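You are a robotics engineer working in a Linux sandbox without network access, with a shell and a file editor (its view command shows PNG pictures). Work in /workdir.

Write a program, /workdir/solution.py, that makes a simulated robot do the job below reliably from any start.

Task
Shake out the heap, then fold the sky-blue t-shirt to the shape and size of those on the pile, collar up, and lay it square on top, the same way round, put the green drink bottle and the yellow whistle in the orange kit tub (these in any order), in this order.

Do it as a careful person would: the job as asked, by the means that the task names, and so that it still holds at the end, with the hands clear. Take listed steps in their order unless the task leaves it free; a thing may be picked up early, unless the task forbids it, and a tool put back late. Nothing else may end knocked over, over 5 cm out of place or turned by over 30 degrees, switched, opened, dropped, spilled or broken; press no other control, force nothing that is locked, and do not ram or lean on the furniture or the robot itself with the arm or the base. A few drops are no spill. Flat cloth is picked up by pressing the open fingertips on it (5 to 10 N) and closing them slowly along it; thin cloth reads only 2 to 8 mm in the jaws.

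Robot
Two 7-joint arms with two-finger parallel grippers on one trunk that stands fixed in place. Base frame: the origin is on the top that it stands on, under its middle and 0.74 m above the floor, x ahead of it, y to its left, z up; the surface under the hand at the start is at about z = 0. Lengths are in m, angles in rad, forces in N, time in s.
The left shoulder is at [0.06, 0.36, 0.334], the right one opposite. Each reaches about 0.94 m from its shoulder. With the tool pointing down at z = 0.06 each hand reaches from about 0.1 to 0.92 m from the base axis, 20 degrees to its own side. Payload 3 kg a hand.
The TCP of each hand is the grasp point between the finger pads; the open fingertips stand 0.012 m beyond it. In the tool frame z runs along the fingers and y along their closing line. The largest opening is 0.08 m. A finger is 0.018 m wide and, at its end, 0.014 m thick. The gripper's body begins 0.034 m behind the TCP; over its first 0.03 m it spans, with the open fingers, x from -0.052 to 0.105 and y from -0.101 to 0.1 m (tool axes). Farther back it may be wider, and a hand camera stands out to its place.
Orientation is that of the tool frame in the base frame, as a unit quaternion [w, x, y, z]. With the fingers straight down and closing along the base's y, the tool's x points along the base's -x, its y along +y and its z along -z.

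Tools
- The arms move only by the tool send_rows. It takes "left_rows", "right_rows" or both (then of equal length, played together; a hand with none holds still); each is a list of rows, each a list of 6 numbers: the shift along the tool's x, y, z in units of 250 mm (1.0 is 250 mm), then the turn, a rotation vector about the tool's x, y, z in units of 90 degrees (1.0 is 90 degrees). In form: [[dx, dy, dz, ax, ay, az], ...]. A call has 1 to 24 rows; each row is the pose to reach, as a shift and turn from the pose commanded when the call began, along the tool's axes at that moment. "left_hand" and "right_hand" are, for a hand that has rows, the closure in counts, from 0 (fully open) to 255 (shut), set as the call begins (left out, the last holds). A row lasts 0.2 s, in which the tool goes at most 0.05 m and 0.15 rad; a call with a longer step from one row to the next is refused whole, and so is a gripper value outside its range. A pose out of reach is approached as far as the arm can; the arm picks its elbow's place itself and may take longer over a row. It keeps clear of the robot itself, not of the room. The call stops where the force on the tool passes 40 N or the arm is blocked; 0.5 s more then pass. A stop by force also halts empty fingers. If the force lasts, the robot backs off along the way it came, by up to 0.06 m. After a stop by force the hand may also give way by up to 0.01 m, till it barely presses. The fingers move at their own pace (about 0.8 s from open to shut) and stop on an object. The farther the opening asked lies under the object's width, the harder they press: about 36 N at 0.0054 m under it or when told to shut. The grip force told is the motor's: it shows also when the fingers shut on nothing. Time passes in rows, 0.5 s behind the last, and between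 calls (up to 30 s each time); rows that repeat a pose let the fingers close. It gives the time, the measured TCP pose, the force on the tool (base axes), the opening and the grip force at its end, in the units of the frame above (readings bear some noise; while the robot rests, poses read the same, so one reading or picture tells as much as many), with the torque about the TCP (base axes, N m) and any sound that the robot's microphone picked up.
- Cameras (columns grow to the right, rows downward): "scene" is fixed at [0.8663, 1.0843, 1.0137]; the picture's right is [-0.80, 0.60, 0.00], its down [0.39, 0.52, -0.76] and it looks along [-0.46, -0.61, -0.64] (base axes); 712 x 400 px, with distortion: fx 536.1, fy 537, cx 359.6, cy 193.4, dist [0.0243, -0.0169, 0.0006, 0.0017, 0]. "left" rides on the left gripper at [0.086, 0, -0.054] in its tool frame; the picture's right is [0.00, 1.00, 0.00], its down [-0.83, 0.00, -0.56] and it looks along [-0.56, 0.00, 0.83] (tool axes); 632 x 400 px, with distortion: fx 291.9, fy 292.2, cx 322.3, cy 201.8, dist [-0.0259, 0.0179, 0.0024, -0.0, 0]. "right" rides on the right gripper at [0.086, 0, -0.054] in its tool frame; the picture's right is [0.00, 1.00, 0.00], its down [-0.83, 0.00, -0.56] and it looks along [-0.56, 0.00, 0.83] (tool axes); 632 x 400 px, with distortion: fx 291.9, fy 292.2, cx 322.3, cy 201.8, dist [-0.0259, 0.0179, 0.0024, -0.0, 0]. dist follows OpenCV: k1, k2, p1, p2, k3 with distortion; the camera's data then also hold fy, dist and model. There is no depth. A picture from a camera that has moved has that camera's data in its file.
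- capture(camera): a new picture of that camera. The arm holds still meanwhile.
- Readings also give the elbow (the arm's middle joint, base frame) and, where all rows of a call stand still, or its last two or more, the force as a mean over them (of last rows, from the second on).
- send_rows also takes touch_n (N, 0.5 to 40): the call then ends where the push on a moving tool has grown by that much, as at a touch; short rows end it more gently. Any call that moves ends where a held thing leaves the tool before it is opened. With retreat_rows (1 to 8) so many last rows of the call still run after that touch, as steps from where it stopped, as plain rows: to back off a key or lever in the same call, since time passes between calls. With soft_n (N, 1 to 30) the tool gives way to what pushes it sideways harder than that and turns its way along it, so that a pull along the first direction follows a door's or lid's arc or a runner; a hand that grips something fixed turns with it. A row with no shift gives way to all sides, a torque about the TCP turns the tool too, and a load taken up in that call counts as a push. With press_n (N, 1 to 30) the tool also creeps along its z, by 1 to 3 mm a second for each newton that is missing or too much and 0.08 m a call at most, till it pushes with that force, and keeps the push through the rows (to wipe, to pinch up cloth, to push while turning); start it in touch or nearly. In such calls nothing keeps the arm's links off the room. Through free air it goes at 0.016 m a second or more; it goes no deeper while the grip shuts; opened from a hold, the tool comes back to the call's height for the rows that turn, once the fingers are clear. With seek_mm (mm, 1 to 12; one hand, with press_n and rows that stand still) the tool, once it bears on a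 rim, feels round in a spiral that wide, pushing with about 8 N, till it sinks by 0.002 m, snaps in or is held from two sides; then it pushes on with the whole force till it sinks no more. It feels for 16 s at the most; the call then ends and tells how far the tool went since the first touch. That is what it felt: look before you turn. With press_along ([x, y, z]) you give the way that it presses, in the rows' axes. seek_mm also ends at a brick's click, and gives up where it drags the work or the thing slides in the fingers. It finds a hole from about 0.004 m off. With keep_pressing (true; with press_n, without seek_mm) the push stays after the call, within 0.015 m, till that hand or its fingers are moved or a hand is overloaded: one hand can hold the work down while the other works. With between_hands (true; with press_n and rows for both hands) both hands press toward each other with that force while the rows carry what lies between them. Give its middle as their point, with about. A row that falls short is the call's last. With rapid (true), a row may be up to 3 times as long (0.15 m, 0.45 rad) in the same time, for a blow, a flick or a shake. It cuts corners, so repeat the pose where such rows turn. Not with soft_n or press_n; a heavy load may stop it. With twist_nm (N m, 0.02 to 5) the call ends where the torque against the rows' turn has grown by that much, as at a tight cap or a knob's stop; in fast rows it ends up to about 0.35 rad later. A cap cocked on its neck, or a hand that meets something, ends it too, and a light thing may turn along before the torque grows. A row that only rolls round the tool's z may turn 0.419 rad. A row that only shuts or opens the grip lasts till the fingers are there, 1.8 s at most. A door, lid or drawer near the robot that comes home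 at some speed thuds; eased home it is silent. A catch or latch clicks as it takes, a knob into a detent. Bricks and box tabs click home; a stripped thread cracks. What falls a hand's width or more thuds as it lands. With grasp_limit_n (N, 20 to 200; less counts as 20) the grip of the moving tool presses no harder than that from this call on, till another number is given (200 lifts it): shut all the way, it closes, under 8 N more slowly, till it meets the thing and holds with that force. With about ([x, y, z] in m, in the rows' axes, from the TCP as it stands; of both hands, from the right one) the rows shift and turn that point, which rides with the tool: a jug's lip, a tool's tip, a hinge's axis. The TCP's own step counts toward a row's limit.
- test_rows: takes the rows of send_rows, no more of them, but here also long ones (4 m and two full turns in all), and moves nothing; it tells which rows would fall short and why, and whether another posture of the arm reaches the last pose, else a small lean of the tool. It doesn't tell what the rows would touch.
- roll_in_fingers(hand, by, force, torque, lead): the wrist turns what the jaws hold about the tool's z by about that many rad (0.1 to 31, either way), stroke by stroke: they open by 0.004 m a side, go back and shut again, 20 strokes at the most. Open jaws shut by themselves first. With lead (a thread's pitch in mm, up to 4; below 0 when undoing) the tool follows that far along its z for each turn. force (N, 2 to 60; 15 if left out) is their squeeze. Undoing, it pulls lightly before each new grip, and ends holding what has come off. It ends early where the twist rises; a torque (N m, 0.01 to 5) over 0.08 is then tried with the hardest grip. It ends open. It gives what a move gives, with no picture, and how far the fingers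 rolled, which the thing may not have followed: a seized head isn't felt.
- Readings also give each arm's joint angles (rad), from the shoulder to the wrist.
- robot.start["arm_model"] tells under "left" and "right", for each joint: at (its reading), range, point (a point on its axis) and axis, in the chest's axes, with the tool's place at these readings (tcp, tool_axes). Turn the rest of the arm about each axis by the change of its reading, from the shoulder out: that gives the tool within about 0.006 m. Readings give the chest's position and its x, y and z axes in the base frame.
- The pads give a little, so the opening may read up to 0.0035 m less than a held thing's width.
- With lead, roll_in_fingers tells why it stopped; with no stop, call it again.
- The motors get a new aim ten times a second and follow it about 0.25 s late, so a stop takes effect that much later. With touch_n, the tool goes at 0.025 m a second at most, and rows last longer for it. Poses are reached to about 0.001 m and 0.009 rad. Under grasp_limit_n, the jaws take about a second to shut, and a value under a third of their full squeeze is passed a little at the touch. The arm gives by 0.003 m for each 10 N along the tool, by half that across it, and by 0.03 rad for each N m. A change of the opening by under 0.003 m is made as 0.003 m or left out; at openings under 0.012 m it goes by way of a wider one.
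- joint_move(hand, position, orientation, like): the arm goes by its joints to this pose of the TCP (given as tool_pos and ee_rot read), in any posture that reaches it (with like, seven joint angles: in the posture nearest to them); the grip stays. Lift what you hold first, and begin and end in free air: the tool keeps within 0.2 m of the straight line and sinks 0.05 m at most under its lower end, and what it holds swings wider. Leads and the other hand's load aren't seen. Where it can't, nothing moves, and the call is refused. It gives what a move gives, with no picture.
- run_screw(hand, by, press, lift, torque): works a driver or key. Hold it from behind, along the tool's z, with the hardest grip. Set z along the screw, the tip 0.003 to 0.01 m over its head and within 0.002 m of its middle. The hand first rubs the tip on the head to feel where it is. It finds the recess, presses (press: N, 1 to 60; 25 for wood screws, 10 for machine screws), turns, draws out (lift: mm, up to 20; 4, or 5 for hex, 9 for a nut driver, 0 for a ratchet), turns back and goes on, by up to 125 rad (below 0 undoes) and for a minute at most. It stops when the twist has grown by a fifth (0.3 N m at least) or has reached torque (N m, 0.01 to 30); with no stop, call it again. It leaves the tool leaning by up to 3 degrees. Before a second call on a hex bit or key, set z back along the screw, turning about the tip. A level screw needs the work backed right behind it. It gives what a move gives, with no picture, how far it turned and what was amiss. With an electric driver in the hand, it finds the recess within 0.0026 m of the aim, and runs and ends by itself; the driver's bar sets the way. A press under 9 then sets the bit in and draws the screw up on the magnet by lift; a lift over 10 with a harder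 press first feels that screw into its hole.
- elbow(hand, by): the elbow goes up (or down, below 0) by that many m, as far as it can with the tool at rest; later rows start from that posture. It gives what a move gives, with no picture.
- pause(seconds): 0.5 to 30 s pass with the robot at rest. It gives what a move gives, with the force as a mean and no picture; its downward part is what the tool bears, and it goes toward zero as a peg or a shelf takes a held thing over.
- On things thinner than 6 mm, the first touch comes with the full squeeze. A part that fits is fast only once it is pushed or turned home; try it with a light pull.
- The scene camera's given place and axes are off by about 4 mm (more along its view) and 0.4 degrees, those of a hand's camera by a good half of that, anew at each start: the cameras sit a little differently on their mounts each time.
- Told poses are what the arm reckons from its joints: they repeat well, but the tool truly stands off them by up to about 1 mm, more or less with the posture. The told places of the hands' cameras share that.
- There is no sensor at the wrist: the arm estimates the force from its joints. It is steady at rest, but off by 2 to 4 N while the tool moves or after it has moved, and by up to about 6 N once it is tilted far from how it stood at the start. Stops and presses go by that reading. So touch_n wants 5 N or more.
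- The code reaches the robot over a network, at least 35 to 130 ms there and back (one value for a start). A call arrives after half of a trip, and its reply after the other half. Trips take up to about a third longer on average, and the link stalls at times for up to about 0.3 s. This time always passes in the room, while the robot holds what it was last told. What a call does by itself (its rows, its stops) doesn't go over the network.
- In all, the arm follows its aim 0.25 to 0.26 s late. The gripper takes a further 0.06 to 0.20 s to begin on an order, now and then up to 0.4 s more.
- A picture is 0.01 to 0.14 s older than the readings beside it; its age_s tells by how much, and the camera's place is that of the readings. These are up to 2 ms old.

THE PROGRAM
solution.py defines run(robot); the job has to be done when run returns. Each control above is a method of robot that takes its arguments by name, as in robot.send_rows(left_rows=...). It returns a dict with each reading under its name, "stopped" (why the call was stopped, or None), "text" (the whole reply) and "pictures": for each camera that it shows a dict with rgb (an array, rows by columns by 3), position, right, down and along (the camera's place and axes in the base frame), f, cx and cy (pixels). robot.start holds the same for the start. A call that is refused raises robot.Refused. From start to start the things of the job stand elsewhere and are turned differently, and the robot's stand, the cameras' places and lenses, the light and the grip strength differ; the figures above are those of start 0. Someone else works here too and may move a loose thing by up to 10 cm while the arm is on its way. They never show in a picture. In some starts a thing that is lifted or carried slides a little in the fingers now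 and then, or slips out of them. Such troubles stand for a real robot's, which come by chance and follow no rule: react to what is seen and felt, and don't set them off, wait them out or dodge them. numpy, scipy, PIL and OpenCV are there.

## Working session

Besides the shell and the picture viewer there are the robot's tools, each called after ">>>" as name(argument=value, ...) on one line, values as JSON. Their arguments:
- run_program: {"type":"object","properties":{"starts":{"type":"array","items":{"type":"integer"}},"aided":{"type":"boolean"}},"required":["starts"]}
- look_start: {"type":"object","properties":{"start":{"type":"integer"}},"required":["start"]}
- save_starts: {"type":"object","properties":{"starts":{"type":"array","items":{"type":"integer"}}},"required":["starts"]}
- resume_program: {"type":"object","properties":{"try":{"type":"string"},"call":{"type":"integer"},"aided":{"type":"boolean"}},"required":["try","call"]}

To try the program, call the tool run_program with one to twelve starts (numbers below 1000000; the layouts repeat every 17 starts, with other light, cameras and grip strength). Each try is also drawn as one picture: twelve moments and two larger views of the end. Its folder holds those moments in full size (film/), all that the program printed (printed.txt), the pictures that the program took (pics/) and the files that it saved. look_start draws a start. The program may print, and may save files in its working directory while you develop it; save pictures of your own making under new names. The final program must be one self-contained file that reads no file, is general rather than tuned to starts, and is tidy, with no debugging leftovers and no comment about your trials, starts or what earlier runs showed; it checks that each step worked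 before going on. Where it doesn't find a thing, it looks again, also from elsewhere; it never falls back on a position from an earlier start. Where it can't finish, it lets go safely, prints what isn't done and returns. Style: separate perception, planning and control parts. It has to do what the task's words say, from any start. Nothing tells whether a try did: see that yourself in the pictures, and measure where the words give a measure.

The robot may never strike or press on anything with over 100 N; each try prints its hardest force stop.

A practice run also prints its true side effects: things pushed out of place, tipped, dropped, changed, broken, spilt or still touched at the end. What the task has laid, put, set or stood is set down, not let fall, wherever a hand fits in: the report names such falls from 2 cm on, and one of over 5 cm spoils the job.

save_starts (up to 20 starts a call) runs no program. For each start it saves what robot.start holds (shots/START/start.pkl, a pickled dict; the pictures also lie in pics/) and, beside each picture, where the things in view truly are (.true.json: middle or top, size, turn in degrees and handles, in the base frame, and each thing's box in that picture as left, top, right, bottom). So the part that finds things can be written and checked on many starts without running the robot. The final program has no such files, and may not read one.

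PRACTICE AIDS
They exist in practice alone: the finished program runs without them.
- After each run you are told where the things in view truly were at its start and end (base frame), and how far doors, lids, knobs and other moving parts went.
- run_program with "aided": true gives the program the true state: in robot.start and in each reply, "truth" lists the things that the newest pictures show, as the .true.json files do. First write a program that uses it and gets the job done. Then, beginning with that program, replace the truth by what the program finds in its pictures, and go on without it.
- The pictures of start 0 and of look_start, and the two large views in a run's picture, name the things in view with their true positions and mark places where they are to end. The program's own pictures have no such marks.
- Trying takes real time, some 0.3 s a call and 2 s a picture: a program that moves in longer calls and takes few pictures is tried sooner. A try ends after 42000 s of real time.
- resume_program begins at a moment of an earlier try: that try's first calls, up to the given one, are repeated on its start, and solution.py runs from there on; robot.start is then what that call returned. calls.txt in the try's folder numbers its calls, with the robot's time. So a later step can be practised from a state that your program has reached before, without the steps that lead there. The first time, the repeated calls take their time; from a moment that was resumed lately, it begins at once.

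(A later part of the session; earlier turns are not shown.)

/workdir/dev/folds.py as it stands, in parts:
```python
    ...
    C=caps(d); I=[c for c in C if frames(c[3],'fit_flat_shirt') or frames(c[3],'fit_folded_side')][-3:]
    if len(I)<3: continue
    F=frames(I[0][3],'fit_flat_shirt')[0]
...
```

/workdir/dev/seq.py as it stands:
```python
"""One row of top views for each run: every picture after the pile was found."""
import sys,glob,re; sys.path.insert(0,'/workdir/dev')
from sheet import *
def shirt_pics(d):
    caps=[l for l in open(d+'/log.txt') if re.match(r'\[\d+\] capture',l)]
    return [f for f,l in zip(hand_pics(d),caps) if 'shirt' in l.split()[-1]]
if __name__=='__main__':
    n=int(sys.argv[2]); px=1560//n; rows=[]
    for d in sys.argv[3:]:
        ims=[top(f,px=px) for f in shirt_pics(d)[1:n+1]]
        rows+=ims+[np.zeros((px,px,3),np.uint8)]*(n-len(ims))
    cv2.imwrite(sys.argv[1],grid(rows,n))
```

View /workdir/viz/a.png

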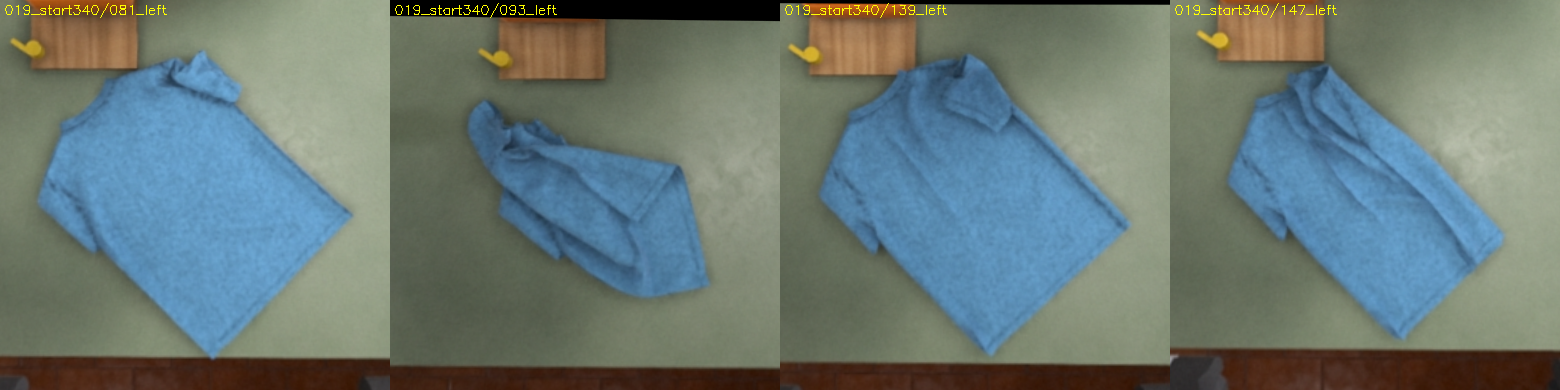

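```bash
cd /workdir/runs; f(){ sed 's/ t=.*real=/ /; s/; the commanded.*//' | cut -c1-${1:-250}; }; echo == 349; grep -v '^         h0\|stops so far' 019_start349/log.txt | grep -B6 -A5 '^\[123\]' | f 230; echo == 356;  grep -v '^         h0\|stops so far' 019_start356/log.txt | grep -B12 '^\[44\]' | f 260; cd ../dev; sed -i "s/    if len(I)<3: continue/    if len(I)<3 or not frames(I[0][3],'fit_flat_shirt'): continue/" folds.py; python3 folds.py 019 | grep -v "^   neck.*0.1[5-6].*-0.1[56].*xx" | awk '/start/{print; n=0; next} {n++; if(n>1) print}' | cut -c1-140; grep -c joint_move ../runs/019_start*/log.txt | tr '\n' ' '; grep -h "out of reach" ../runs/019_start*/log.txt | cut -c1-170
```

```text
== 349
[117] _transfer/_feasible/travel 4228 L=[0.36  0.43  0.499] F=[ 0 -1  0] g=0.0796 q=0.6 -0.9 -0.5
[118] test_rows every row is in reach
[119] _put_in_tub/_transfer/travel 4238 L=[0.423 0.456 0.106] F=[0 0 0] g=0.0456 q=1.3 -0.2 -1.7
[120] capture left pack/_put_in_tub/_transfer/picture
[121] pack/_put_in_tub/_transfer 4243 L=[0.423 0.456 0.076] F=[0 0 0] g=0.0456 q=1.7 -0.3 -2.2
[122] pack/_put_in_tub/_transfer/feel_down 4265 L=[0.423 0.456 0.02 ] F=[0 0 0] g=0.0456 q=2.0 -0.5 -2.5
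[123] pack/_put_in_tub/_transfer/feel_down 4269 L=[0.423 0.456 0.02 ] F=[ 1  1 -1] g=0.0456 q=2.0 -0.5 -2.5 STOP=stopped in row 1 (left hand): the force on the tool passed its limit at 40 N (the readings are from after the stop)
[124] pack/_put_in_tub/_transfer 4272 L=[0.424 0.456 0.023] F=[ 0  0 -2] g=0.0456 q=2.0 -0.5 -2.5
[125] pack/_put_in_tub/_transfer/squeeze 4280 L=[0.424 0.456 0.023] F=[ 0  0 -2] g=0.0226 q=2.0 -0.5 -2.5
[126] pack/_put_in_tub/_transfer/_carry 4308 L=[0.576 0.391 0.093] F=[1 0 0] g=0.0226 q=1.9 -0.7 -2.1
[127] _put_in_tub/_transfer/_carry/feel_down 4328 L=[0.576 0.392 0.035] F=[1 0 1] g=0.0226 q=2.1 -0.8 -2.2 STOP=stopped in row 14 (left hand): the force on the tool changed by as much as was asked
[128] pack/_put_in_tub/_transfer/squeeze 4335 L=[0.576 0.392 0.035] F=[0 0 0] g=0.0316 q=2.1 -0.8 -2.2
== 356
  >> find_hem [array([0.462, 0.151]), array([ 0.414, -0.152])]
  >> shows_print True
  >> plan_side_lay (-1, ('left', 'right'), Frame(origin=array([0.27, 0.1 ]), angle=np.float64(-0.5235987755982987)))
[38] pinch/hover/travel 1172 L=[0.474 0.137 0.129] F=[-2  0  2] g=0.034 q=-0.2 0.2 0.7 R=[0.691 0.11  0.127] F=[-1  1 -2] g=0.034 q=0.4 1.1 0.5
[39] _lay_by_side/_pinch_both/g/pinch 1232 L=[0.475 0.137 0.015] F=[-2  0  5] g=0.034 q=0.0 0.5 0.4 R=[0.692 0.11  0.019] F=[-3 -1 10] g=0.034 q=0.4 1.3 0.4
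[40] _lay_by_side/_pinch_both/g/pinch 1263 L=[0.475 0.137 0.015] F=[-2  0  6] g=0.034 q=0.0 0.5 0.4 R=[0.692 0.11  0.019] F=[ 0 -1  6] g=0.034 q=0.4 1.3 0.4
[41] _pinch_both/g/pinch/squeeze 1350 L=[0.472 0.12  0.015] F=[-2  1  7] g=0.0038 q=0.0 0.5 0.4 R=[0.689 0.094 0.02 ] F=[1 2 8] g=0.0076 q=0.4 1.2 0.4
  >> pinch True
[42] do/spread/_lay_by_side/_hang_and_lay 1425 L=[0.472 0.12  0.315] F=[0 0 1] g=0.0038 q=-0.2 -0.3 0.7 R=[0.689 0.093 0.398] F=[-3  1 -2] g=0.0043 q=0.2 0.8 0.8
      ['left hand out of reach, approached as far as the arm can: row 5 (row 5: the arm would meet the other arm; short by 0.083 m and 0.0 rad)']
[43] do/spread/_lay_by_side/_hang_and_lay 1470 L=[0.459 0.114 0.301] F=[ 0 -1 -1] g=0.0038 q=-0.2 -0.3 0.8 R=[0.667 0.075 0.368] F=[0 1 1] g=0.0043 q=0.0 1.0 1.3
      ['left hand out of reach, approached as far as the arm can: row 1 (row 1: the arm would meet the other arm; short by 0.012 m and 0.017 rad)']
[44] spread/_lay_by_side/_hang_and_lay/set_down 1527 L=[0.458 0.113 0.1  ] F=[-1  0  0] g=0.0035 q=-0.2 0.3 0.7 STOP=stopped in row 5 (right hand): the held thing left the tool
../runs/019_start340/log.txt:7 ../runs/019_start343/log.txt:6 ../runs/019_start344/log.txt:1 ../runs/019_start345/log.txt:1 ../runs/019_start346/log.txt:7 ../runs/019_start348/log.txt:3 ../runs/019_start349/log.txt:2 ../runs/019_start351/log.txt:4 ../runs/019_start353/log.txt:4 ../runs/019_start354/log.txt:3 ../runs/019_start355/log.txt:5 ../runs/019_start356/log.txt:3       ['left hand out of reach, approached as far as the arm can: row 2 (row 2: the arm would meet the other arm; short by 0.023 m and 0.0 rad)']
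      ['left hand out of reach, approached as far as the arm can: row 1 (row 1: joint 6, 7 at its end (1 is at the shoulder); short by 0.013 m and 0.0 rad)']
      ['left hand out of reach, approached as far as the arm can: row 2 (row 2: joint 5, 6, 7 at its end (1 is at the shoulder); short by 0.083 m and 0.192 rad)']
      ['left hand out of reach, approached as far as the arm can: row 1 (row 1: joint 5, 6, 7 at its end (1 is at the shoulder); short by 0.059 m and 0.017 rad)']
      ['left hand out of reach, approached as far as the arm can: row 1 (row 1: joint 5, 6, 7 at its end (1 is at the shoulder); short by 0.029 m and 0.0 rad)']
      ['left hand out of reach, approached as far as the arm can: row 3 (row 3: the arm would meet the other arm; short by 0.011 m and 0.0 rad)', 'stops so far: 1, the ha
      ['left hand out of reach, approached as far as the arm can: row 3 (row 3: the arm would meet the other arm; short by 0.021 m and 0.0 rad)', 'stops so far: 1, the ha
      ["left hand out of reach, approached as far as the arm can: row 13 (row 13: the arm would meet the robot's body; short by 0.023 m and 0.017 rad)", 'stops so far: 2,
      ['left hand out of reach, approached as far as the arm can: row 5 (row 5: the arm would meet the other arm; short by 0.083 m and 0.0 rad)']
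      ['left hand out of reach, approached as far as the arm can: row 1 (row 1: the arm would meet the other arm; short by 0.012 m and 0.017 rad)']
```

```bash
cd /workdir/dev; wc -l src/*; cat src/0_head.py; cat src/4_planning.py
```

```text
  132 src/0_head.py
  363 src/1_perception.py
   77 src/2_map.py
   87 src/3_kit.py
  469 src/4_planning.py
  295 src/5_control.py
  414 src/6_job.py
 1837 total
"""Shake out and fold a t-shirt, lay it on the pile, and pack the kit tub.

Parts: geometry, perception (hand cameras), planning, control, and the job itself.
Lengths are in m and angles in rad, in the base frame unless noted otherwise.
"""
from collections import namedtuple
from copy import copy

import cv2
import numpy as np
from scipy import ndimage
from scipy.optimize import least_squares
from scipy.spatial.transform import Rotation

# --- The robot ---
HANDS = ("left", "right")
SIDE = {"left": 1.0, "right": -1.0}
SHOULDER = {"left": np.array([0.06, 0.36]), "right": np.array([0.06, -0.36])}
SHOULDER_Z = 0.334
REACH = (0.29, 0.79)        # from the shoulder's axis, fingers straight down
SHOULDER_ROOM = 0.24        # what a wrist keeps from the other shoulder's axis
TRUNK_ROOM = 0.14           # ... and from the trunk's
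NARROWEST = 0.076           # half the least distance of two hands that face each other
FULL_GAP = 0.08
TIP = 0.012                 # the fingertips stand this far beyond the TCP
CAMERA_PLACE = np.array([0.086, 0.0, -0.054])
CAMERA_TILT = np.arctan2(0.56, 0.83)
# The hand's body from above, as discs: (along the heading, along the closing line, radius).
HAND_BODY = np.array([[0, -0.08, 0.03], [0, -0.04, 0.032], [0, 0.04, 0.032], [0, 0.08, 0.03],
                      [0.028, 0, 0.028], [-0.045, 0, 0.025], [-0.082, 0, 0.026]])

# --- The things ---
LAYER = 0.0022              # thickness of the cloth
HEM_HALF = 0.1625
SHIRT_LENGTH = 0.435
# One half of the flat shirt: (across, along from the hem to the collar).
SHIRT_HALF = np.array([[HEM_HALF, 0.0], [0.162, 0.25], [0.2, 0.245], [0.238, 0.335],
                       [0.15, 0.402], [0.055, SHIRT_LENGTH], [0.02, 0.42]])
SHIRT_OUTLINE = np.vstack([SHIRT_HALF, SHIRT_HALF[::-1] * [-1, 1]])
# ... and the part of it that has to be there for the shirt to count as flat.
SHIRT_BODY = np.array([[0.13, 0.03], [0.13, 0.35], [0.06, 0.39]])
NECK_WIDTH = 0.1
CORNER_INSET = 0.013        # from a corner along the edge to the middle of the fingers
PILE_TOP = 0.05
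PILE_BOARD = np.array([0.21, 0.25])
EDGE_TOLERANCE, OVERHANG = 0.022, 0.015     # of a neat fold: for its size and edges, and for what sticks out
TUB_SIZE = np.array([0.12, 0.16])
TUB_RIM = 0.058
TUB_FLOOR = 0.012
BOARD_TOP = 0.008
BOTTLE_RADIUS = 0.027
BOTTLE_PROFILE = ((0.002, 0.026), (0.1, BOTTLE_RADIUS), (0.128, 0.02), (0.14, 0.006))   # (height, radius)
BOTTLE_MIDDLE, BOTTLE_CAP = 0.06, 0.124


class Trouble(Exception):
    """A step did not work and cannot be repeated."""


class Spoilt(Exception):
    """The shirt has to be spread out again."""


# =============================================================================
# Geometry
# =============================================================================

def unit(v):
    return np.asarray(v, float) / max(np.linalg.norm(v), 1e-9)


def norm(v):
    return float(np.linalg.norm(v))


def bearing(v):
    return float(np.arctan2(v[1], v[0]))


def toward(angle):
    return np.array([np.cos(angle), np.sin(angle)])


def wrap(angle):
    return (angle + np.pi) % (2 * np.pi) - np.pi


def at(point, z):
    return np.array([point[0], point[1], z])


def other(hand):
    return "right" if hand == "left" else "left"


def rectangle(half_width, start, end):
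    return np.array([[half_width, start], [half_width, end], [-half_width, end], [-half_width, start]])


def centred_rectangle(size):
    return rectangle(size[0] / 2, -size[1] / 2, size[1] / 2)


def along_polygon(corners, spacing):
    """Points spread evenly along a closed polygon."""
    closed = np.vstack([corners, corners[:1]])
    run = np.r_[0, np.cumsum(np.linalg.norm(np.diff(closed, axis=0), axis=1))]
    steps = np.linspace(0, run[-1], max(int(run[-1] / spacing), 4), endpoint=False)
    return np.column_stack([np.interp(steps, run, closed[:, k]) for k in (0, 1)])


class Frame(namedtuple("Frame", "origin angle")):
    """A frame on the table. Local points are (across, along); `angle` is the bearing of along."""

    @property
    def along(self):
        return toward(self.angle)

    @property
    def across(self):
        return toward(self.angle - np.pi / 2)

    def world(self, local):
        return self.origin + np.asarray(local, float) @ np.array([self.across, self.along])

    def local(self, points):
        return (np.asarray(points, float) - self.origin) @ np.array([self.across, self.along]).T

    def shifted(self, across, along):
        return Frame(self.world([across, along]), self.angle)


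# =============================================================================
# Planning
# =============================================================================
# A hand's way is an array of waypoints (x, y, z, yaw, pitch). Yaw is the heading, square to the
# closing line and away from the camera; pitch tips the fingers toward the heading.

SAFE_Z = 0.19               # clears the standing bottle
PINCH_Z = TIP + 0.0015      # the fingertips bear on one layer of cloth, but never on the bare table
PINCH_GAP = 0.034           # opening for a pinch at a single edge
THICK_GAP = 0.045           # ... at a folded one
HEAP_GAP = 0.05             # ... and in the heap
PINCH_OUTSIDE = 0.003       # the outer finger comes down this far outside the edge
LIGHT_GIVE, FIRM_GIVE = 0.0017, 0.003   # the arm gives like a spring: these make about 6 and 10 N
FOLD_SLACK = 0.007          # cloth that a fold's bend takes up
COMB_HEIGHT = 0.005
COMB_GAP = 0.018
COMB_LENGTH = 0.04
FLAP_COMB, FLAP_RISE, FLAP_LAYERS = 0.04, 0.0, (2, 2)
LAY_LEAD = 0.03             # how far a shirt is dragged as it is trailed down
WIDEST_SPAN = 0.56
SIDE_ARC, CROSS_ARC = 0.95, 0.8
SIDE_BEND = 0.005
CROSS_CREASE = 0.258        # from the collar; taking the fold in the fingers rolls it back from there
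CLOSE_PITCH = 0.1           # keeps the wrists of two facing hands apart
CARRY_PITCH = 0.3           # ... also when they are high up
CARRY_GAP = 0.04            # opening for a pinch at the last fold
CARRY_HANG = 0.225          # how far the folded shirt hangs down from the hands
CARRY_BEFORE = 0.035        # the collar falls away from the hands by that much as it lands
CARRY_SHORT = 0.021         # the fold falls out of the fingers that far beyond them
CARRY_END_Z, CARRY_SPEED = 0.026, 0.16
PILE_SPARE = 0.05
LAY_SPEED, FOLD_SPEED = 0.3, 0.2
FACING, ABREAST, ANY_TURN = (0.0,), (np.pi / 2, -np.pi / 2), (0.0, 0.5, -0.5, 1.0, -1.0)

# A way to trail the shirt down, in the frame in which it comes to lie: where the hands hold it,
# which way they travel, and how far it hangs down from them.
Lay = namedtuple("Lay", "holds travel hang")
HEM_HOLD = HEM_HALF - PINCH_GAP + PINCH_OUTSIDE
HEM_LAY = Lay(np.array([[-HEM_HOLD, CORNER_INSET], [HEM_HOLD, CORNER_INSET]]), np.array([0, -1]), 0.43)
SLEEVE_LAY = Lay(np.array([[-0.215, 0.3], [0.215, 0.3]]), np.array([0, 1]), 0.32)
SIDE_LAYS = {side: Lay(np.array([[side * HEM_HOLD, CORNER_INSET], [side * HEM_HOLD, 0.28]]), np.array([side, 0]), 0.38)
             for side in (-1, 1)}


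def waypoint(point, z, yaw, pitch=0.0):
    return np.array([point[0], point[1], z, yaw, pitch])


def pinch_depth(gap=PINCH_GAP):
    """How far inside the edge the cloth is held after a pinch."""
    return gap - PINCH_OUTSIDE


def reach_margin(hand, points, spare=0.0):
    """How far inside the hand's reach the points are; `spare` is what leaning the hand may add."""
    points = np.asarray(points)[..., :2]
    own, foreign = (np.linalg.norm(points - SHOULDER[h], axis=-1) for h in (hand, other(hand)))
    free = np.min([own - REACH[0], REACH[1] - own, foreign - SHOULDER_ROOM], axis=0) + spare
    return np.minimum(free, np.linalg.norm(points, axis=-1) - TRUNK_ROOM)


def arm_clearance(hand, point, obstacle):
    """How far an obstacle stays from the upper part of the arm whose hand is at a point."""
    arm, offset = 0.7 * (point - SHOULDER[hand]), obstacle - SHOULDER[hand]
    nearest = np.clip((offset * arm).sum(-1) / (arm * arm).sum(-1), 0, 1)[..., None] * arm
    return np.linalg.norm(offset - nearest, axis=-1)


def pair_margin(left, right, spare=0.0, clearance=0.18):
    """Margin for both hands to be at their points at once, without the arms meeting."""
    apart = np.linalg.norm(left - right, axis=-1)
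    uncrossed = left[..., 1] - right[..., 1] + np.interp(apart, [0.15, 0.28], [-0.07, 0.06])
    return np.min([reach_margin("left", left, spare), reach_margin("right", right, spare), uncrossed,
                   arm_clearance("left", left, right) - clearance,
                   arm_clearance("right", right, left) - clearance], axis=0)


def shared(first, second):
    """Two points, in their order, each under the hand that takes it."""
    hands = HANDS if pair_margin(first, second, 0.02) >= pair_margin(second, first, 0.02) else HANDS[::-1]
    return dict(zip(hands, (first, second)))


def within_wrist(hand, way):
    """The way with its yaws unwrapped and placed best in the wrist's range, and the margin left."""
    way = np.array(way, float)
    way[:, 3] = np.unwrap(way[:, 3])
    offset = way[:, :2] - SHOULDER[hand]
    turn = way[:, 3] - np.unwrap(np.arctan2(offset[:, 1], offset[:, 0])) + SIDE[hand] * 0.83
    shift = -2 * np.pi * np.round((turn.max() + turn.min()) / (4 * np.pi))
    way[:, 3] += shift
    return way, 2.75 - np.abs(turn + shift).max()


def best_heading(table, hand, way, yaws):
    """The way turned by that of the yaws which suits the wrist and the surroundings best."""
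    def merit(yaw):
        turned, margin = within_wrist(hand, way + [0, 0, 0, yaw, 0])
        low = [table.hand_clearance(w[:2], w[3]) for w in turned if w[2] < 0.025]
        return min([0.1 * margin, 0.025] + low) - 0.002 * yaws.index(yaw)

    return within_wrist(hand, way + [0, 0, 0, max(yaws, key=merit), 0])[0]


def facing_pair(middle, axis, apart, z, pitch=0.0):
    """Waypoints of two hands that face each other; `axis` is the bearing from right to left."""
    return {hand: waypoint(middle + SIDE[hand] * apart / 2 * toward(axis), z, axis - np.pi * (hand == "left"), pitch)
            for hand in HANDS}


def pair_ways(table, pairs, turns=FACING):
    """The ways through pairs of waypoints, each hand turned by that of the turns which suits it best."""
    return {hand: best_heading(table, hand, np.array([pair[hand] for pair in pairs]), turns) for hand in HANDS}


def pair_line(points):
    """The middle of the two hands' points, the bearing from right to left, and their distance."""
    span = points["left"] - points["right"]
    return points["right"] + span / 2, np.pi / 2 + wrap(bearing(span) - np.pi / 2), norm(span)


def grasp_margin(table, points, turns):
    """Margin for two hands to pinch at their points, facing each other but for one of the turns."""
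    margins = [pair_margin(points["left"], points["right"], 0.02)]
    for hand, point in points.items():
        yaws = pair_line(points)[1] - np.pi * (hand == "left") + np.array(turns)
        margins += [max(table.hand_clearance(point, yaw) for yaw in yaws) + 0.012,
                    table.room(table.finger_room, point) - 0.015]
    return float(min(margins))


def left_side(frame):
    """The sign of `across` on which the left hand works."""
    return 1.0 if frame.across[1] > 0 else -1.0


def hands_across(frame):
    """The hands in the order in which they work along a frame's `across`."""
    return HANDS[::-int(left_side(frame))]


# --- Where to lay the shirt ---

class Sites:
    """Margins for a frame of one bearing, for many places of its origin at once."""

    GRID = np.stack(np.meshgrid(np.arange(0.12, 0.75, 0.01), np.arange(-0.4, 0.45, 0.01)), -1).reshape(-1, 2)

    def __init__(self, table, angle, origins=GRID):
        self.table, self.angle, self.origins = table, angle, origins
        self.frame = Frame(np.zeros(2), angle)
        self.left = left_side(self.frame)

    def place(self, across, along):
        return self.origins + self.frame.world([across, along])

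    def cloth(self, polygon):
        inner = (polygon + polygon.mean(0)) / 2
        points = np.vstack([polygon, along_polygon(polygon, 0.05), along_polygon(inner, 0.08)])
        return np.min([self.table.room(self.table.cloth_room, self.place(*p)) for p in points], axis=0)

    def hand(self, across, along, yaws):
        return 0.01 + np.max([self.table.hand_clearance(self.place(across, along), self.angle + yaw)
                              for yaw in yaws], axis=0)

    def pair(self, across, along, spare=0.02, clearance=0.18):
        return pair_margin(self.place(self.left * across, along), self.place(-self.left * across, along), spare, clearance)

    def facing(self, along):
        """Two hands that face each other across the folded shirt, down at the table."""
        return np.min([self.pair(NARROWEST, along)]
                      + [self.hand(s * NARROWEST, along, [s * np.pi / 2]) for s in (-1, 1)], axis=0)

    def hem(self):
        """Two hands abreast at the corners of the hem."""
        return np.min([self.pair(HEM_HOLD, CORNER_INSET)]
                      + [self.hand(s * 0.145, CORNER_INSET, [0, np.pi]) for s in (-1, 1)], axis=0)

    def side(self):
        """Two hands at the hem corner and the armpit of the side that is the easier to take."""
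        margins = []
        for lay in SIDE_LAYS.values():
            corner, armpit = (self.place(*hold) for hold in lay.holds)
            margins.append(np.min([np.maximum(pair_margin(corner, armpit), pair_margin(armpit, corner))]
                                  + [self.hand(*hold, [0, np.pi]) for hold in lay.holds], axis=0))
        return np.max(margins, axis=0)

    def lay(self, lay, hands):
        """The hands on their way as they trail the shirt down."""
        holds = dict(zip(hands, lay.holds))
        return np.min([pair_margin(*(self.place(*holds[hand] - back * lay.travel) for hand in HANDS), spare, clearance)
                       for back, spare, clearance in ((0, 0.04, 0.18), (lay.hang / 2, 0.06, 0.225),
                                                      (lay.hang + LAY_LEAD, 0.06, 0.225))], axis=0)

    def shaking(self, lay, hands):
        """A shirt is shaken out to lie here, so that it can be taken by its hem or by a side next."""
        margins = [self.lay(lay, hands), self.hem(), self.side(), self.cloth(rectangle(0.17, -0.02, 0.3))]
        margins += [self.hand(*hold, np.arange(4) * np.pi / 2) for hold in lay.holds]
        return np.minimum(np.min(margins, axis=0), 0.03)

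    def folding(self):
        """The least margin over all that the hands do to lay a shirt here and fold it."""
        margins = [self.cloth(SHIRT_OUTLINE), self.hem(), self.lay(HEM_LAY, hands_across(self.frame)),
                   self.facing(0.385), self.facing(-0.01)]
        for s in (-1, 1):
            hems = np.array([self.place(s * across, 0.015) for across in (0.145, 0.01)])
            sleeves = np.array([self.place(s * across, 0.32) for across in (0.215, -0.05)])
            margins += [np.maximum(pair_margin(hems, sleeves, 0.02).min(0), pair_margin(sleeves, hems, 0.02).min(0)),
                        self.hand(s * 0.215, 0.32, [0, np.pi])]
        return np.min(margins, axis=0)

    def taking_up(self):
        """The shirt that was folded here is taken by the corners of its fold."""
        return np.minimum(self.cloth(rectangle(0.095, -0.03, 0.19)), self.facing(0.155))

    def stacking(self):
        """Both hands trail a folded shirt onto a pile that has its middle here."""
        ahead = np.minimum(self.place(0, 0.115)[:, 0] - 0.32, self.place(0, -0.15)[:, 0] - 0.26)
        return np.min([self.pair(NARROWEST, 0.115, PILE_SPARE, 0.1), self.pair(NARROWEST, -0.15, 0.09, 0.1), ahead], axis=0)


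def best_site(table, pile, most_turn, margin):
    """The frame, about the pile's way round, where a margin (a function of `Sites`) is widest; and that margin."""
    choices = []
    for turn in np.radians(np.arange(-most_turn, most_turn + 1, 7.5)):
        sites = Sites(table, wrap(turn + np.pi * (left_side(pile) > 0)))
        margins = margin(sites)
        choices.append((Frame(sites.origins[np.argmax(margins)], sites.angle), margins.max()))
    return max(choices, key=lambda choice: choice[1])


def off_middle(sites):
    return np.linalg.norm(sites.place(0, 0.15) - sites.table.middle, axis=1)


def plan_folding_site(table, pile):
    """Where to fold the shirt, given the frame of the pile as it will stand when the shirt goes onto it."""
    later = table.with_pile(pile)

    def merit(sites):
        margin = np.minimum(sites.folding(), Sites(later, sites.angle).taking_up())
        return np.minimum(margin, 0.03) - 0.01 * off_middle(sites) - 0.005 * abs(np.sin(sites.angle - pile.angle))

    return best_site(table, pile, 60, merit)[0]


def plan_first_site(table, pile):
    """Where to lay the shirt by its sleeves."""
    return best_site(table, pile, 45, lambda sites: sites.shaking(SLEEVE_LAY, hands_across(pile))
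                     - 0.05 * off_middle(sites) - 0.02 * abs(np.sin(sites.angle)))[0]


def plan_side_lay(table, pile, hem, front_up):
    """How to take the shirt by one side and lay it back up, about the pile's way round.

    Returns the side, the hands for hem corner and armpit, the lay and its site; None if there is no way.
    """
    choices = []
    for side in (-1, 1):
        lay = SIDE_LAYS[-side if front_up else side]
        for hands in (HANDS, HANDS[::-1]):
            margin = grasp_margin(table, dict(zip(hands, hem.world(SIDE_LAYS[side].holds))), FACING + (np.pi,))
            if margin > -0.02:
                site, room = best_site(table, pile, 60, lambda sites: sites.shaking(lay, hands) - 0.03 * off_middle(sites))
                choices.append((min(margin, room) + 0.1 * room, side, hands, lay, site))
    return max(choices, key=lambda choice: choice[0])[1:] if choices else None


def plan_lay(table, points, turns, lay, hands, site, apart, end_z):
    """Ways for two hands that take cloth at their points, shake it out and trail it flat onto a site.

    `apart` is their distance before and after the stretch. The stages: pinch, lift, stretch, shake and lay.
    """
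    middle, first, span = pair_line(points)
    end, last, _ = pair_line(dict(zip(hands, site.world(lay.holds))))
    run = site.world(lay.travel * (lay.hang + LAY_LEAD)) - site.origin
    over, top = end - 0.7 * run, lay.hang + 0.06
    lift = [facing_pair(middle, first, span, 0.12), facing_pair(middle, first, apart[0], lay.hang + 0.02)]
    lift += [facing_pair(middle + t * (over - middle), first + t * (last - first), apart[0], top)
             for t in np.linspace(0, 1, 2 + int(abs(last - first) / 0.3))[1:]]
    shake = [facing_pair(over, last, apart[1], top + rise) for rise in (0.09, -0.01, 0.08, 0.0)]
    trail = [facing_pair(end - back * run, last, apart[1], z)
             for back, z in ((1, lay.hang + 0.03), (0.1, end_z + 0.04), (0, end_z))]
    stages = [[facing_pair(middle, first, span, TIP)], lift, [facing_pair(over, last, apart[1], top)], shake + trail]
    ways = pair_ways(table, [pair for stage in stages for pair in stage], turns)
    ends = np.cumsum([len(stage) for stage in stages])
    return [{hand: way[end - len(stage):end] for hand, way in ways.items()} for stage, end in zip(stages, ends)]


def narrowed(ways, apart):
    """The ways of two hands, brought no farther apart than that."""
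    span = ways["left"][:, :2] - ways["right"][:, :2]
    excess = span * np.maximum(1 - apart / np.linalg.norm(span, axis=1, keepdims=True), 0) / 2
    return {hand: way - SIDE[hand] * np.pad(excess, ((0, 0), (0, 3))) for hand, way in ways.items()}


# --- Heap, folds and carry ---

def plan_heap_drag(table, corners):
    """One hand draws the heap by a corner to where both hands can take it."""
    t = np.linspace(0, 1, 14)[:, None]
    heights = np.r_[TIP, np.full(len(t) - 2, 0.07), 0.03]
    ends = [np.array([x, y]) for x in np.arange(0.32, 0.53, 0.05) for y in np.arange(-0.2, 0.21, 0.04)]
    choices = []
    for corner, inward in corners:
        start = corner + 0.03 * inward
        hand = choose_hand(start)

        def merit(track):
            behind = np.linalg.norm(track - track[-1], axis=1)
            tails = [track[np.argmin(np.abs(behind - length))] for length in (0.3, 0.43)]
            grasps = [grasp_margin(table, shared(tail, track[-1]), FACING) for tail in tails]
            return (min(*grasps, 0.02, reach_margin(hand, track, 0.06).min())
                    + 0.1 * np.minimum(table.room(table.cloth_room, track[2:]), 0.14).mean()
                    + 0.1 * min(*table.room(table.cloth_room, np.array(tails + [track[-1]])), 0.16))

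        track = max((start + t * (end - start) + np.sin(np.pi * t) * bow * toward(bearing(end - start) + np.pi / 2)
                     for end in ends for bow in (-0.12, -0.06, 0, 0.06, 0.12)), key=merit)
        yaws = [bearing(inward) + flip + turn for turn in (0, 0.4, -0.4, 0.8, -0.8, 1.2, -1.2) for flip in (0, np.pi)]
        way = best_heading(table, hand, np.array([waypoint(p, z, 0.0) for p, z in zip(track, heights)]), yaws)
        margin = min(reach_margin(hand, start, 0.03), table.hand_clearance(start, way[0, 3]) + 0.01, 0.03)
        choices.append((margin - 0.02 * norm(start - table.middle), hand, way))
    return max(choices, key=lambda choice: choice[0])[1:]


def fold_arc(start, end, height, land_z, count):
    """Waypoints (yaw still zero) that turn a flap over without pulling at the cloth under it."""
    t = np.linspace(0, 1, count + 1)
    z = TIP + LAYER + height * (1 - np.abs(2 * t - 1) ** 1.5) + t * (land_z - TIP - LAYER)
    return np.array([waypoint(start + s * (end - start), h, 0.0) for s, h in zip(t, z)])


def plan_side_fold(table, frame, side, edges, crease, layers):
    """Ways that fold one side in at across = side * crease; `edges` are its hem and sleeve points."""
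    ways = {}
    for (hand, edge), facing in zip(shared(*edges).items(), (0.0, np.pi)):
        across, along = frame.local(edge)
        flap = side * across - pinch_depth() - crease
        start, end = (frame.world([side * u, along]) for u in (crease + flap, crease - flap + FOLD_SLACK))
        arc = fold_arc(start, end, SIDE_ARC * flap, TIP + COMB_HEIGHT + layers * LAYER, 8)
        ways[hand] = best_heading(table, hand, arc, [frame.angle + facing, frame.angle + facing + np.pi])
    return ways


def plan_cross_fold(frame, edges, crease):
    """Ways that fold the collar end over at along = crease; `edges` are the two shoulder points."""
    ways = {}
    for hand, edge in zip(hands_across(frame), edges):
        across, along = frame.local(edge)
        flap = along - pinch_depth(THICK_GAP) - crease
        start, end = (frame.world([across, v]) for v in (crease + flap, crease - flap + 2.5 * FOLD_SLACK))
        arc = fold_arc(start, end, CROSS_ARC * flap, TIP + COMB_HEIGHT + 4 * LAYER, 14)
        ways[hand] = within_wrist(hand, arc + [0, 0, 0, frame.angle + np.sign(across) * np.pi / 2, CLOSE_PITCH])[0]
    return ways


def plan_carry(table, package, edges, pile):
    """Ways that take the folded shirt by the two `edges` of its fold, hang it, and trail it onto the pile."""
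    hands = hands_across(pile.frame)
    holds = package.local(edges) - [0, pinch_depth(CARRY_GAP)]
    middle, first, apart = pair_line(dict(zip(hands, package.world(holds))))
    landed = pile.frame.world(holds)
    last = pair_line(dict(zip(hands, landed)))[1]
    fold = Frame(pile.frame.world([holds[:, 0].mean(), pile.size[1] / 2]), bearing(landed[1] - landed[0]) + np.pi / 2)
    start, top = -pile.size[1] - CARRY_BEFORE, PILE_TOP + CARRY_HANG + 0.03
    up, over = middle - 0.08 * package.along, fold.world([0, start])
    pairs = [facing_pair(middle, first, apart, TIP, CLOSE_PITCH),
             facing_pair(middle - 0.015 * package.along, first, apart, 0.06, CLOSE_PITCH)]
    pairs += [facing_pair(up + t * (over - up), first + t * (last - first), apart, top, CARRY_PITCH) for t in (0, 0.33, 0.67, 1)]
    pairs += [facing_pair(fold.world([0, along]), last, apart, PILE_TOP + z, CARRY_PITCH) for along, z in
              ((start, CARRY_HANG - 0.005), (-CARRY_SHORT - 0.015, CARRY_END_Z + 0.014), (-CARRY_SHORT, CARRY_END_Z))]
    return pair_ways(table, pairs)


def plan_unfolding(table, collar):
    """The hand and its way that lifts the folded shirt by its collar, so that it falls open, and lets it down."""
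    spots = Sites.GRID
    spot = spots[np.argmax(np.minimum(table.room(table.cloth_room, spots), 0.24) - 0.3 * np.linalg.norm(spots - table.middle, axis=1))]
    hand, top = choose_hand(collar, spot), PILE_TOP + SHIRT_LENGTH
    start, end = (spot + [0, SIDE[hand] * run] for run in (-0.12, 0.12))
    way = np.array([waypoint(point, z, 0.0) for point, z in ((collar, TIP), (collar, top), (start, top), (start, 0.4), (end, 0.05))])
    return hand, best_heading(table, hand, way, [0.0, np.pi / 2, -np.pi / 2, np.pi])


# --- The pile's board ---

def plan_pile_shift(table, pile):
    """The least shift (across, along) of the pile's board that brings it well within reach of both hands."""
    shifts = np.stack(np.meshgrid(np.arange(-25, 26), np.arange(-45, 46)), -1).reshape(-1, 2) * 0.01
    sites = Sites(table, pile.angle, pile.world(shifts))
    margin = sites.stacking()
    if margin[len(shifts) // 2] > -0.02:
        return np.zeros(2)
    for point in along_polygon(centred_rectangle(PILE_BOARD), 0.04):
        fresh = (np.abs(shifts + point) > PILE_BOARD / 2 + 0.04).any(1)
        margin = np.minimum(margin, np.where(fresh, table.room(table.cloth_room, sites.place(*point)), 1))
    cost = np.abs(shifts) @ [1, 1.5] + 0.05 * (shifts != 0).sum(1) - 10 * np.minimum(margin, 0)
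    return shifts[np.argmin(cost)]


def plan_push(pile, step):
    """The hand and its way (start, end) that pushes the board by a step across or along, with open fingers."""
    direction = unit(pile.world(step) - pile.origin)
    edge = pile.origin - direction * (np.abs(unit(step)) @ PILE_BOARD / 2 + 0.01)
    track = edge + np.array([[-0.022], [norm(step)]]) * direction
    hand = min(HANDS, key=lambda hand: norm(pile.origin - SHOULDER[hand]))
    aside = toward(bearing(direction) + np.pi / 2)
    if reach_margin(hand, track[0]) < 0:
        track += 0.03 * np.sign(aside @ (edge - SHOULDER[hand])) * aside
    # The hand leans away from the pile, if the wrist allows with its camera uppermost.
    for yaw, pitch in ((bearing(-direction), -0.5), (bearing(direction), 0.3)):
        z = 0.0025 + TIP * np.cos(pitch) + 0.009 * abs(np.sin(pitch))
        way, margin = within_wrist(hand, [waypoint(point, z, yaw, pitch) for point in track])
        if margin > 0.3:
            break
    return hand, way


# --- The kit ---

def choose_hand(*points):
    return max(HANDS, key=lambda hand: min(reach_margin(hand, point) for point in points))


def plan_parking(table, bottle, tub, keep_off):
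    """A free place for the bottle, far from where the shirt is handled."""
    spots = table.xy[table.of("table") & table.on_table]
    margins = [table.room(table.cloth_room, spots) - 0.065, table.room(table.hand_room, spots) - 0.11, spots[:, 0] - 0.2]
    margins += [np.linalg.norm(spots - point, axis=1) - distance for point, distance in keep_off]
    merits = [np.minimum(np.min(margins + [reach_margin(hand, spots) - 0.01], axis=0), 0.015)
              + min(reach_margin(hand, bottle, 0.02), 0) + 0.01 * (hand == choose_hand(tub)) for hand in HANDS]
    return spots[np.argmax(np.max(merits, axis=0) + 0.15 * np.abs(spots[:, 1] - table.middle[1]))]


def any_way_round(point):
    return [Frame(point, k * np.pi / 4) for k in range(8)]


def tub_places(tub, item, whistle):
    """Frames for a thing in the tub: the whistle goes into a corner, the bottle clear of it."""
    if whistle is None:
        return [Frame(tub.world([u * 0.017, v * 0.034]), tub.angle + np.pi * (v < 0)) for u in (-1, 1) for v in (-1, 1)]
    u, v = np.where(tub.local(whistle) < 0, -1, 1)
    if item.round:
        return [Frame(tub.world([-u * 0.006, -v * 0.028]), angle) for angle in np.arange(12) * np.pi / 6]
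    return [Frame(tub.world([-u * 0.001, -v * 0.004]), bearing(tub.world([-u * 0.38, v * 0.92]) - tub.origin))]


def finger_clearance(tub, grasp, opening):
    """How far the open fingers stay from the tub's wall as they come down."""
    fingers = grasp[:2] + np.array([[-1], [1]]) * (opening / 2 + 0.01) * toward(grasp[3] + np.pi / 2)
    return np.linalg.norm(np.maximum(np.abs(tub.local(fingers)) - TUB_SIZE / 2, 0), axis=1).min() - 0.017


def plan_transfers(table, tub, item, opening, places):
    """Ways to take a thing to one of the places, best first: (hand, grasp and release waypoints)."""
    low, choices = item.z < TUB_RIM, []
    for hand in HANDS:
        for turn in np.arange(0, 8, 1 if item.round else 4) * np.pi / 4:
            for place in places:
                way, margin = within_wrist(hand, [waypoint(item.frame.origin, item.z, item.frame.angle + turn), waypoint(
                    place.origin, item.z, item.frame.angle + turn + wrap(place.angle - item.frame.angle))])
                merit = min(0.1 * margin, reach_margin(hand, way).min(), 0.03)
                merit += 0.002 * sum(np.cos(w[3] - bearing(w[:2] - SHOULDER[hand])) for w in way)
                if low:
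                    merit += 0.2 * min(table.hand_clearance(way[0, :2], way[0, 3]), 0.01) - 0.025 * abs(np.sin(turn))
                    merit += 5 * min(finger_clearance(tub, way[0], opening), 0)
                choices.append((merit, hand, way))
    return [choice[1:] for choice in sorted(choices, key=lambda choice: -choice[0])]
```

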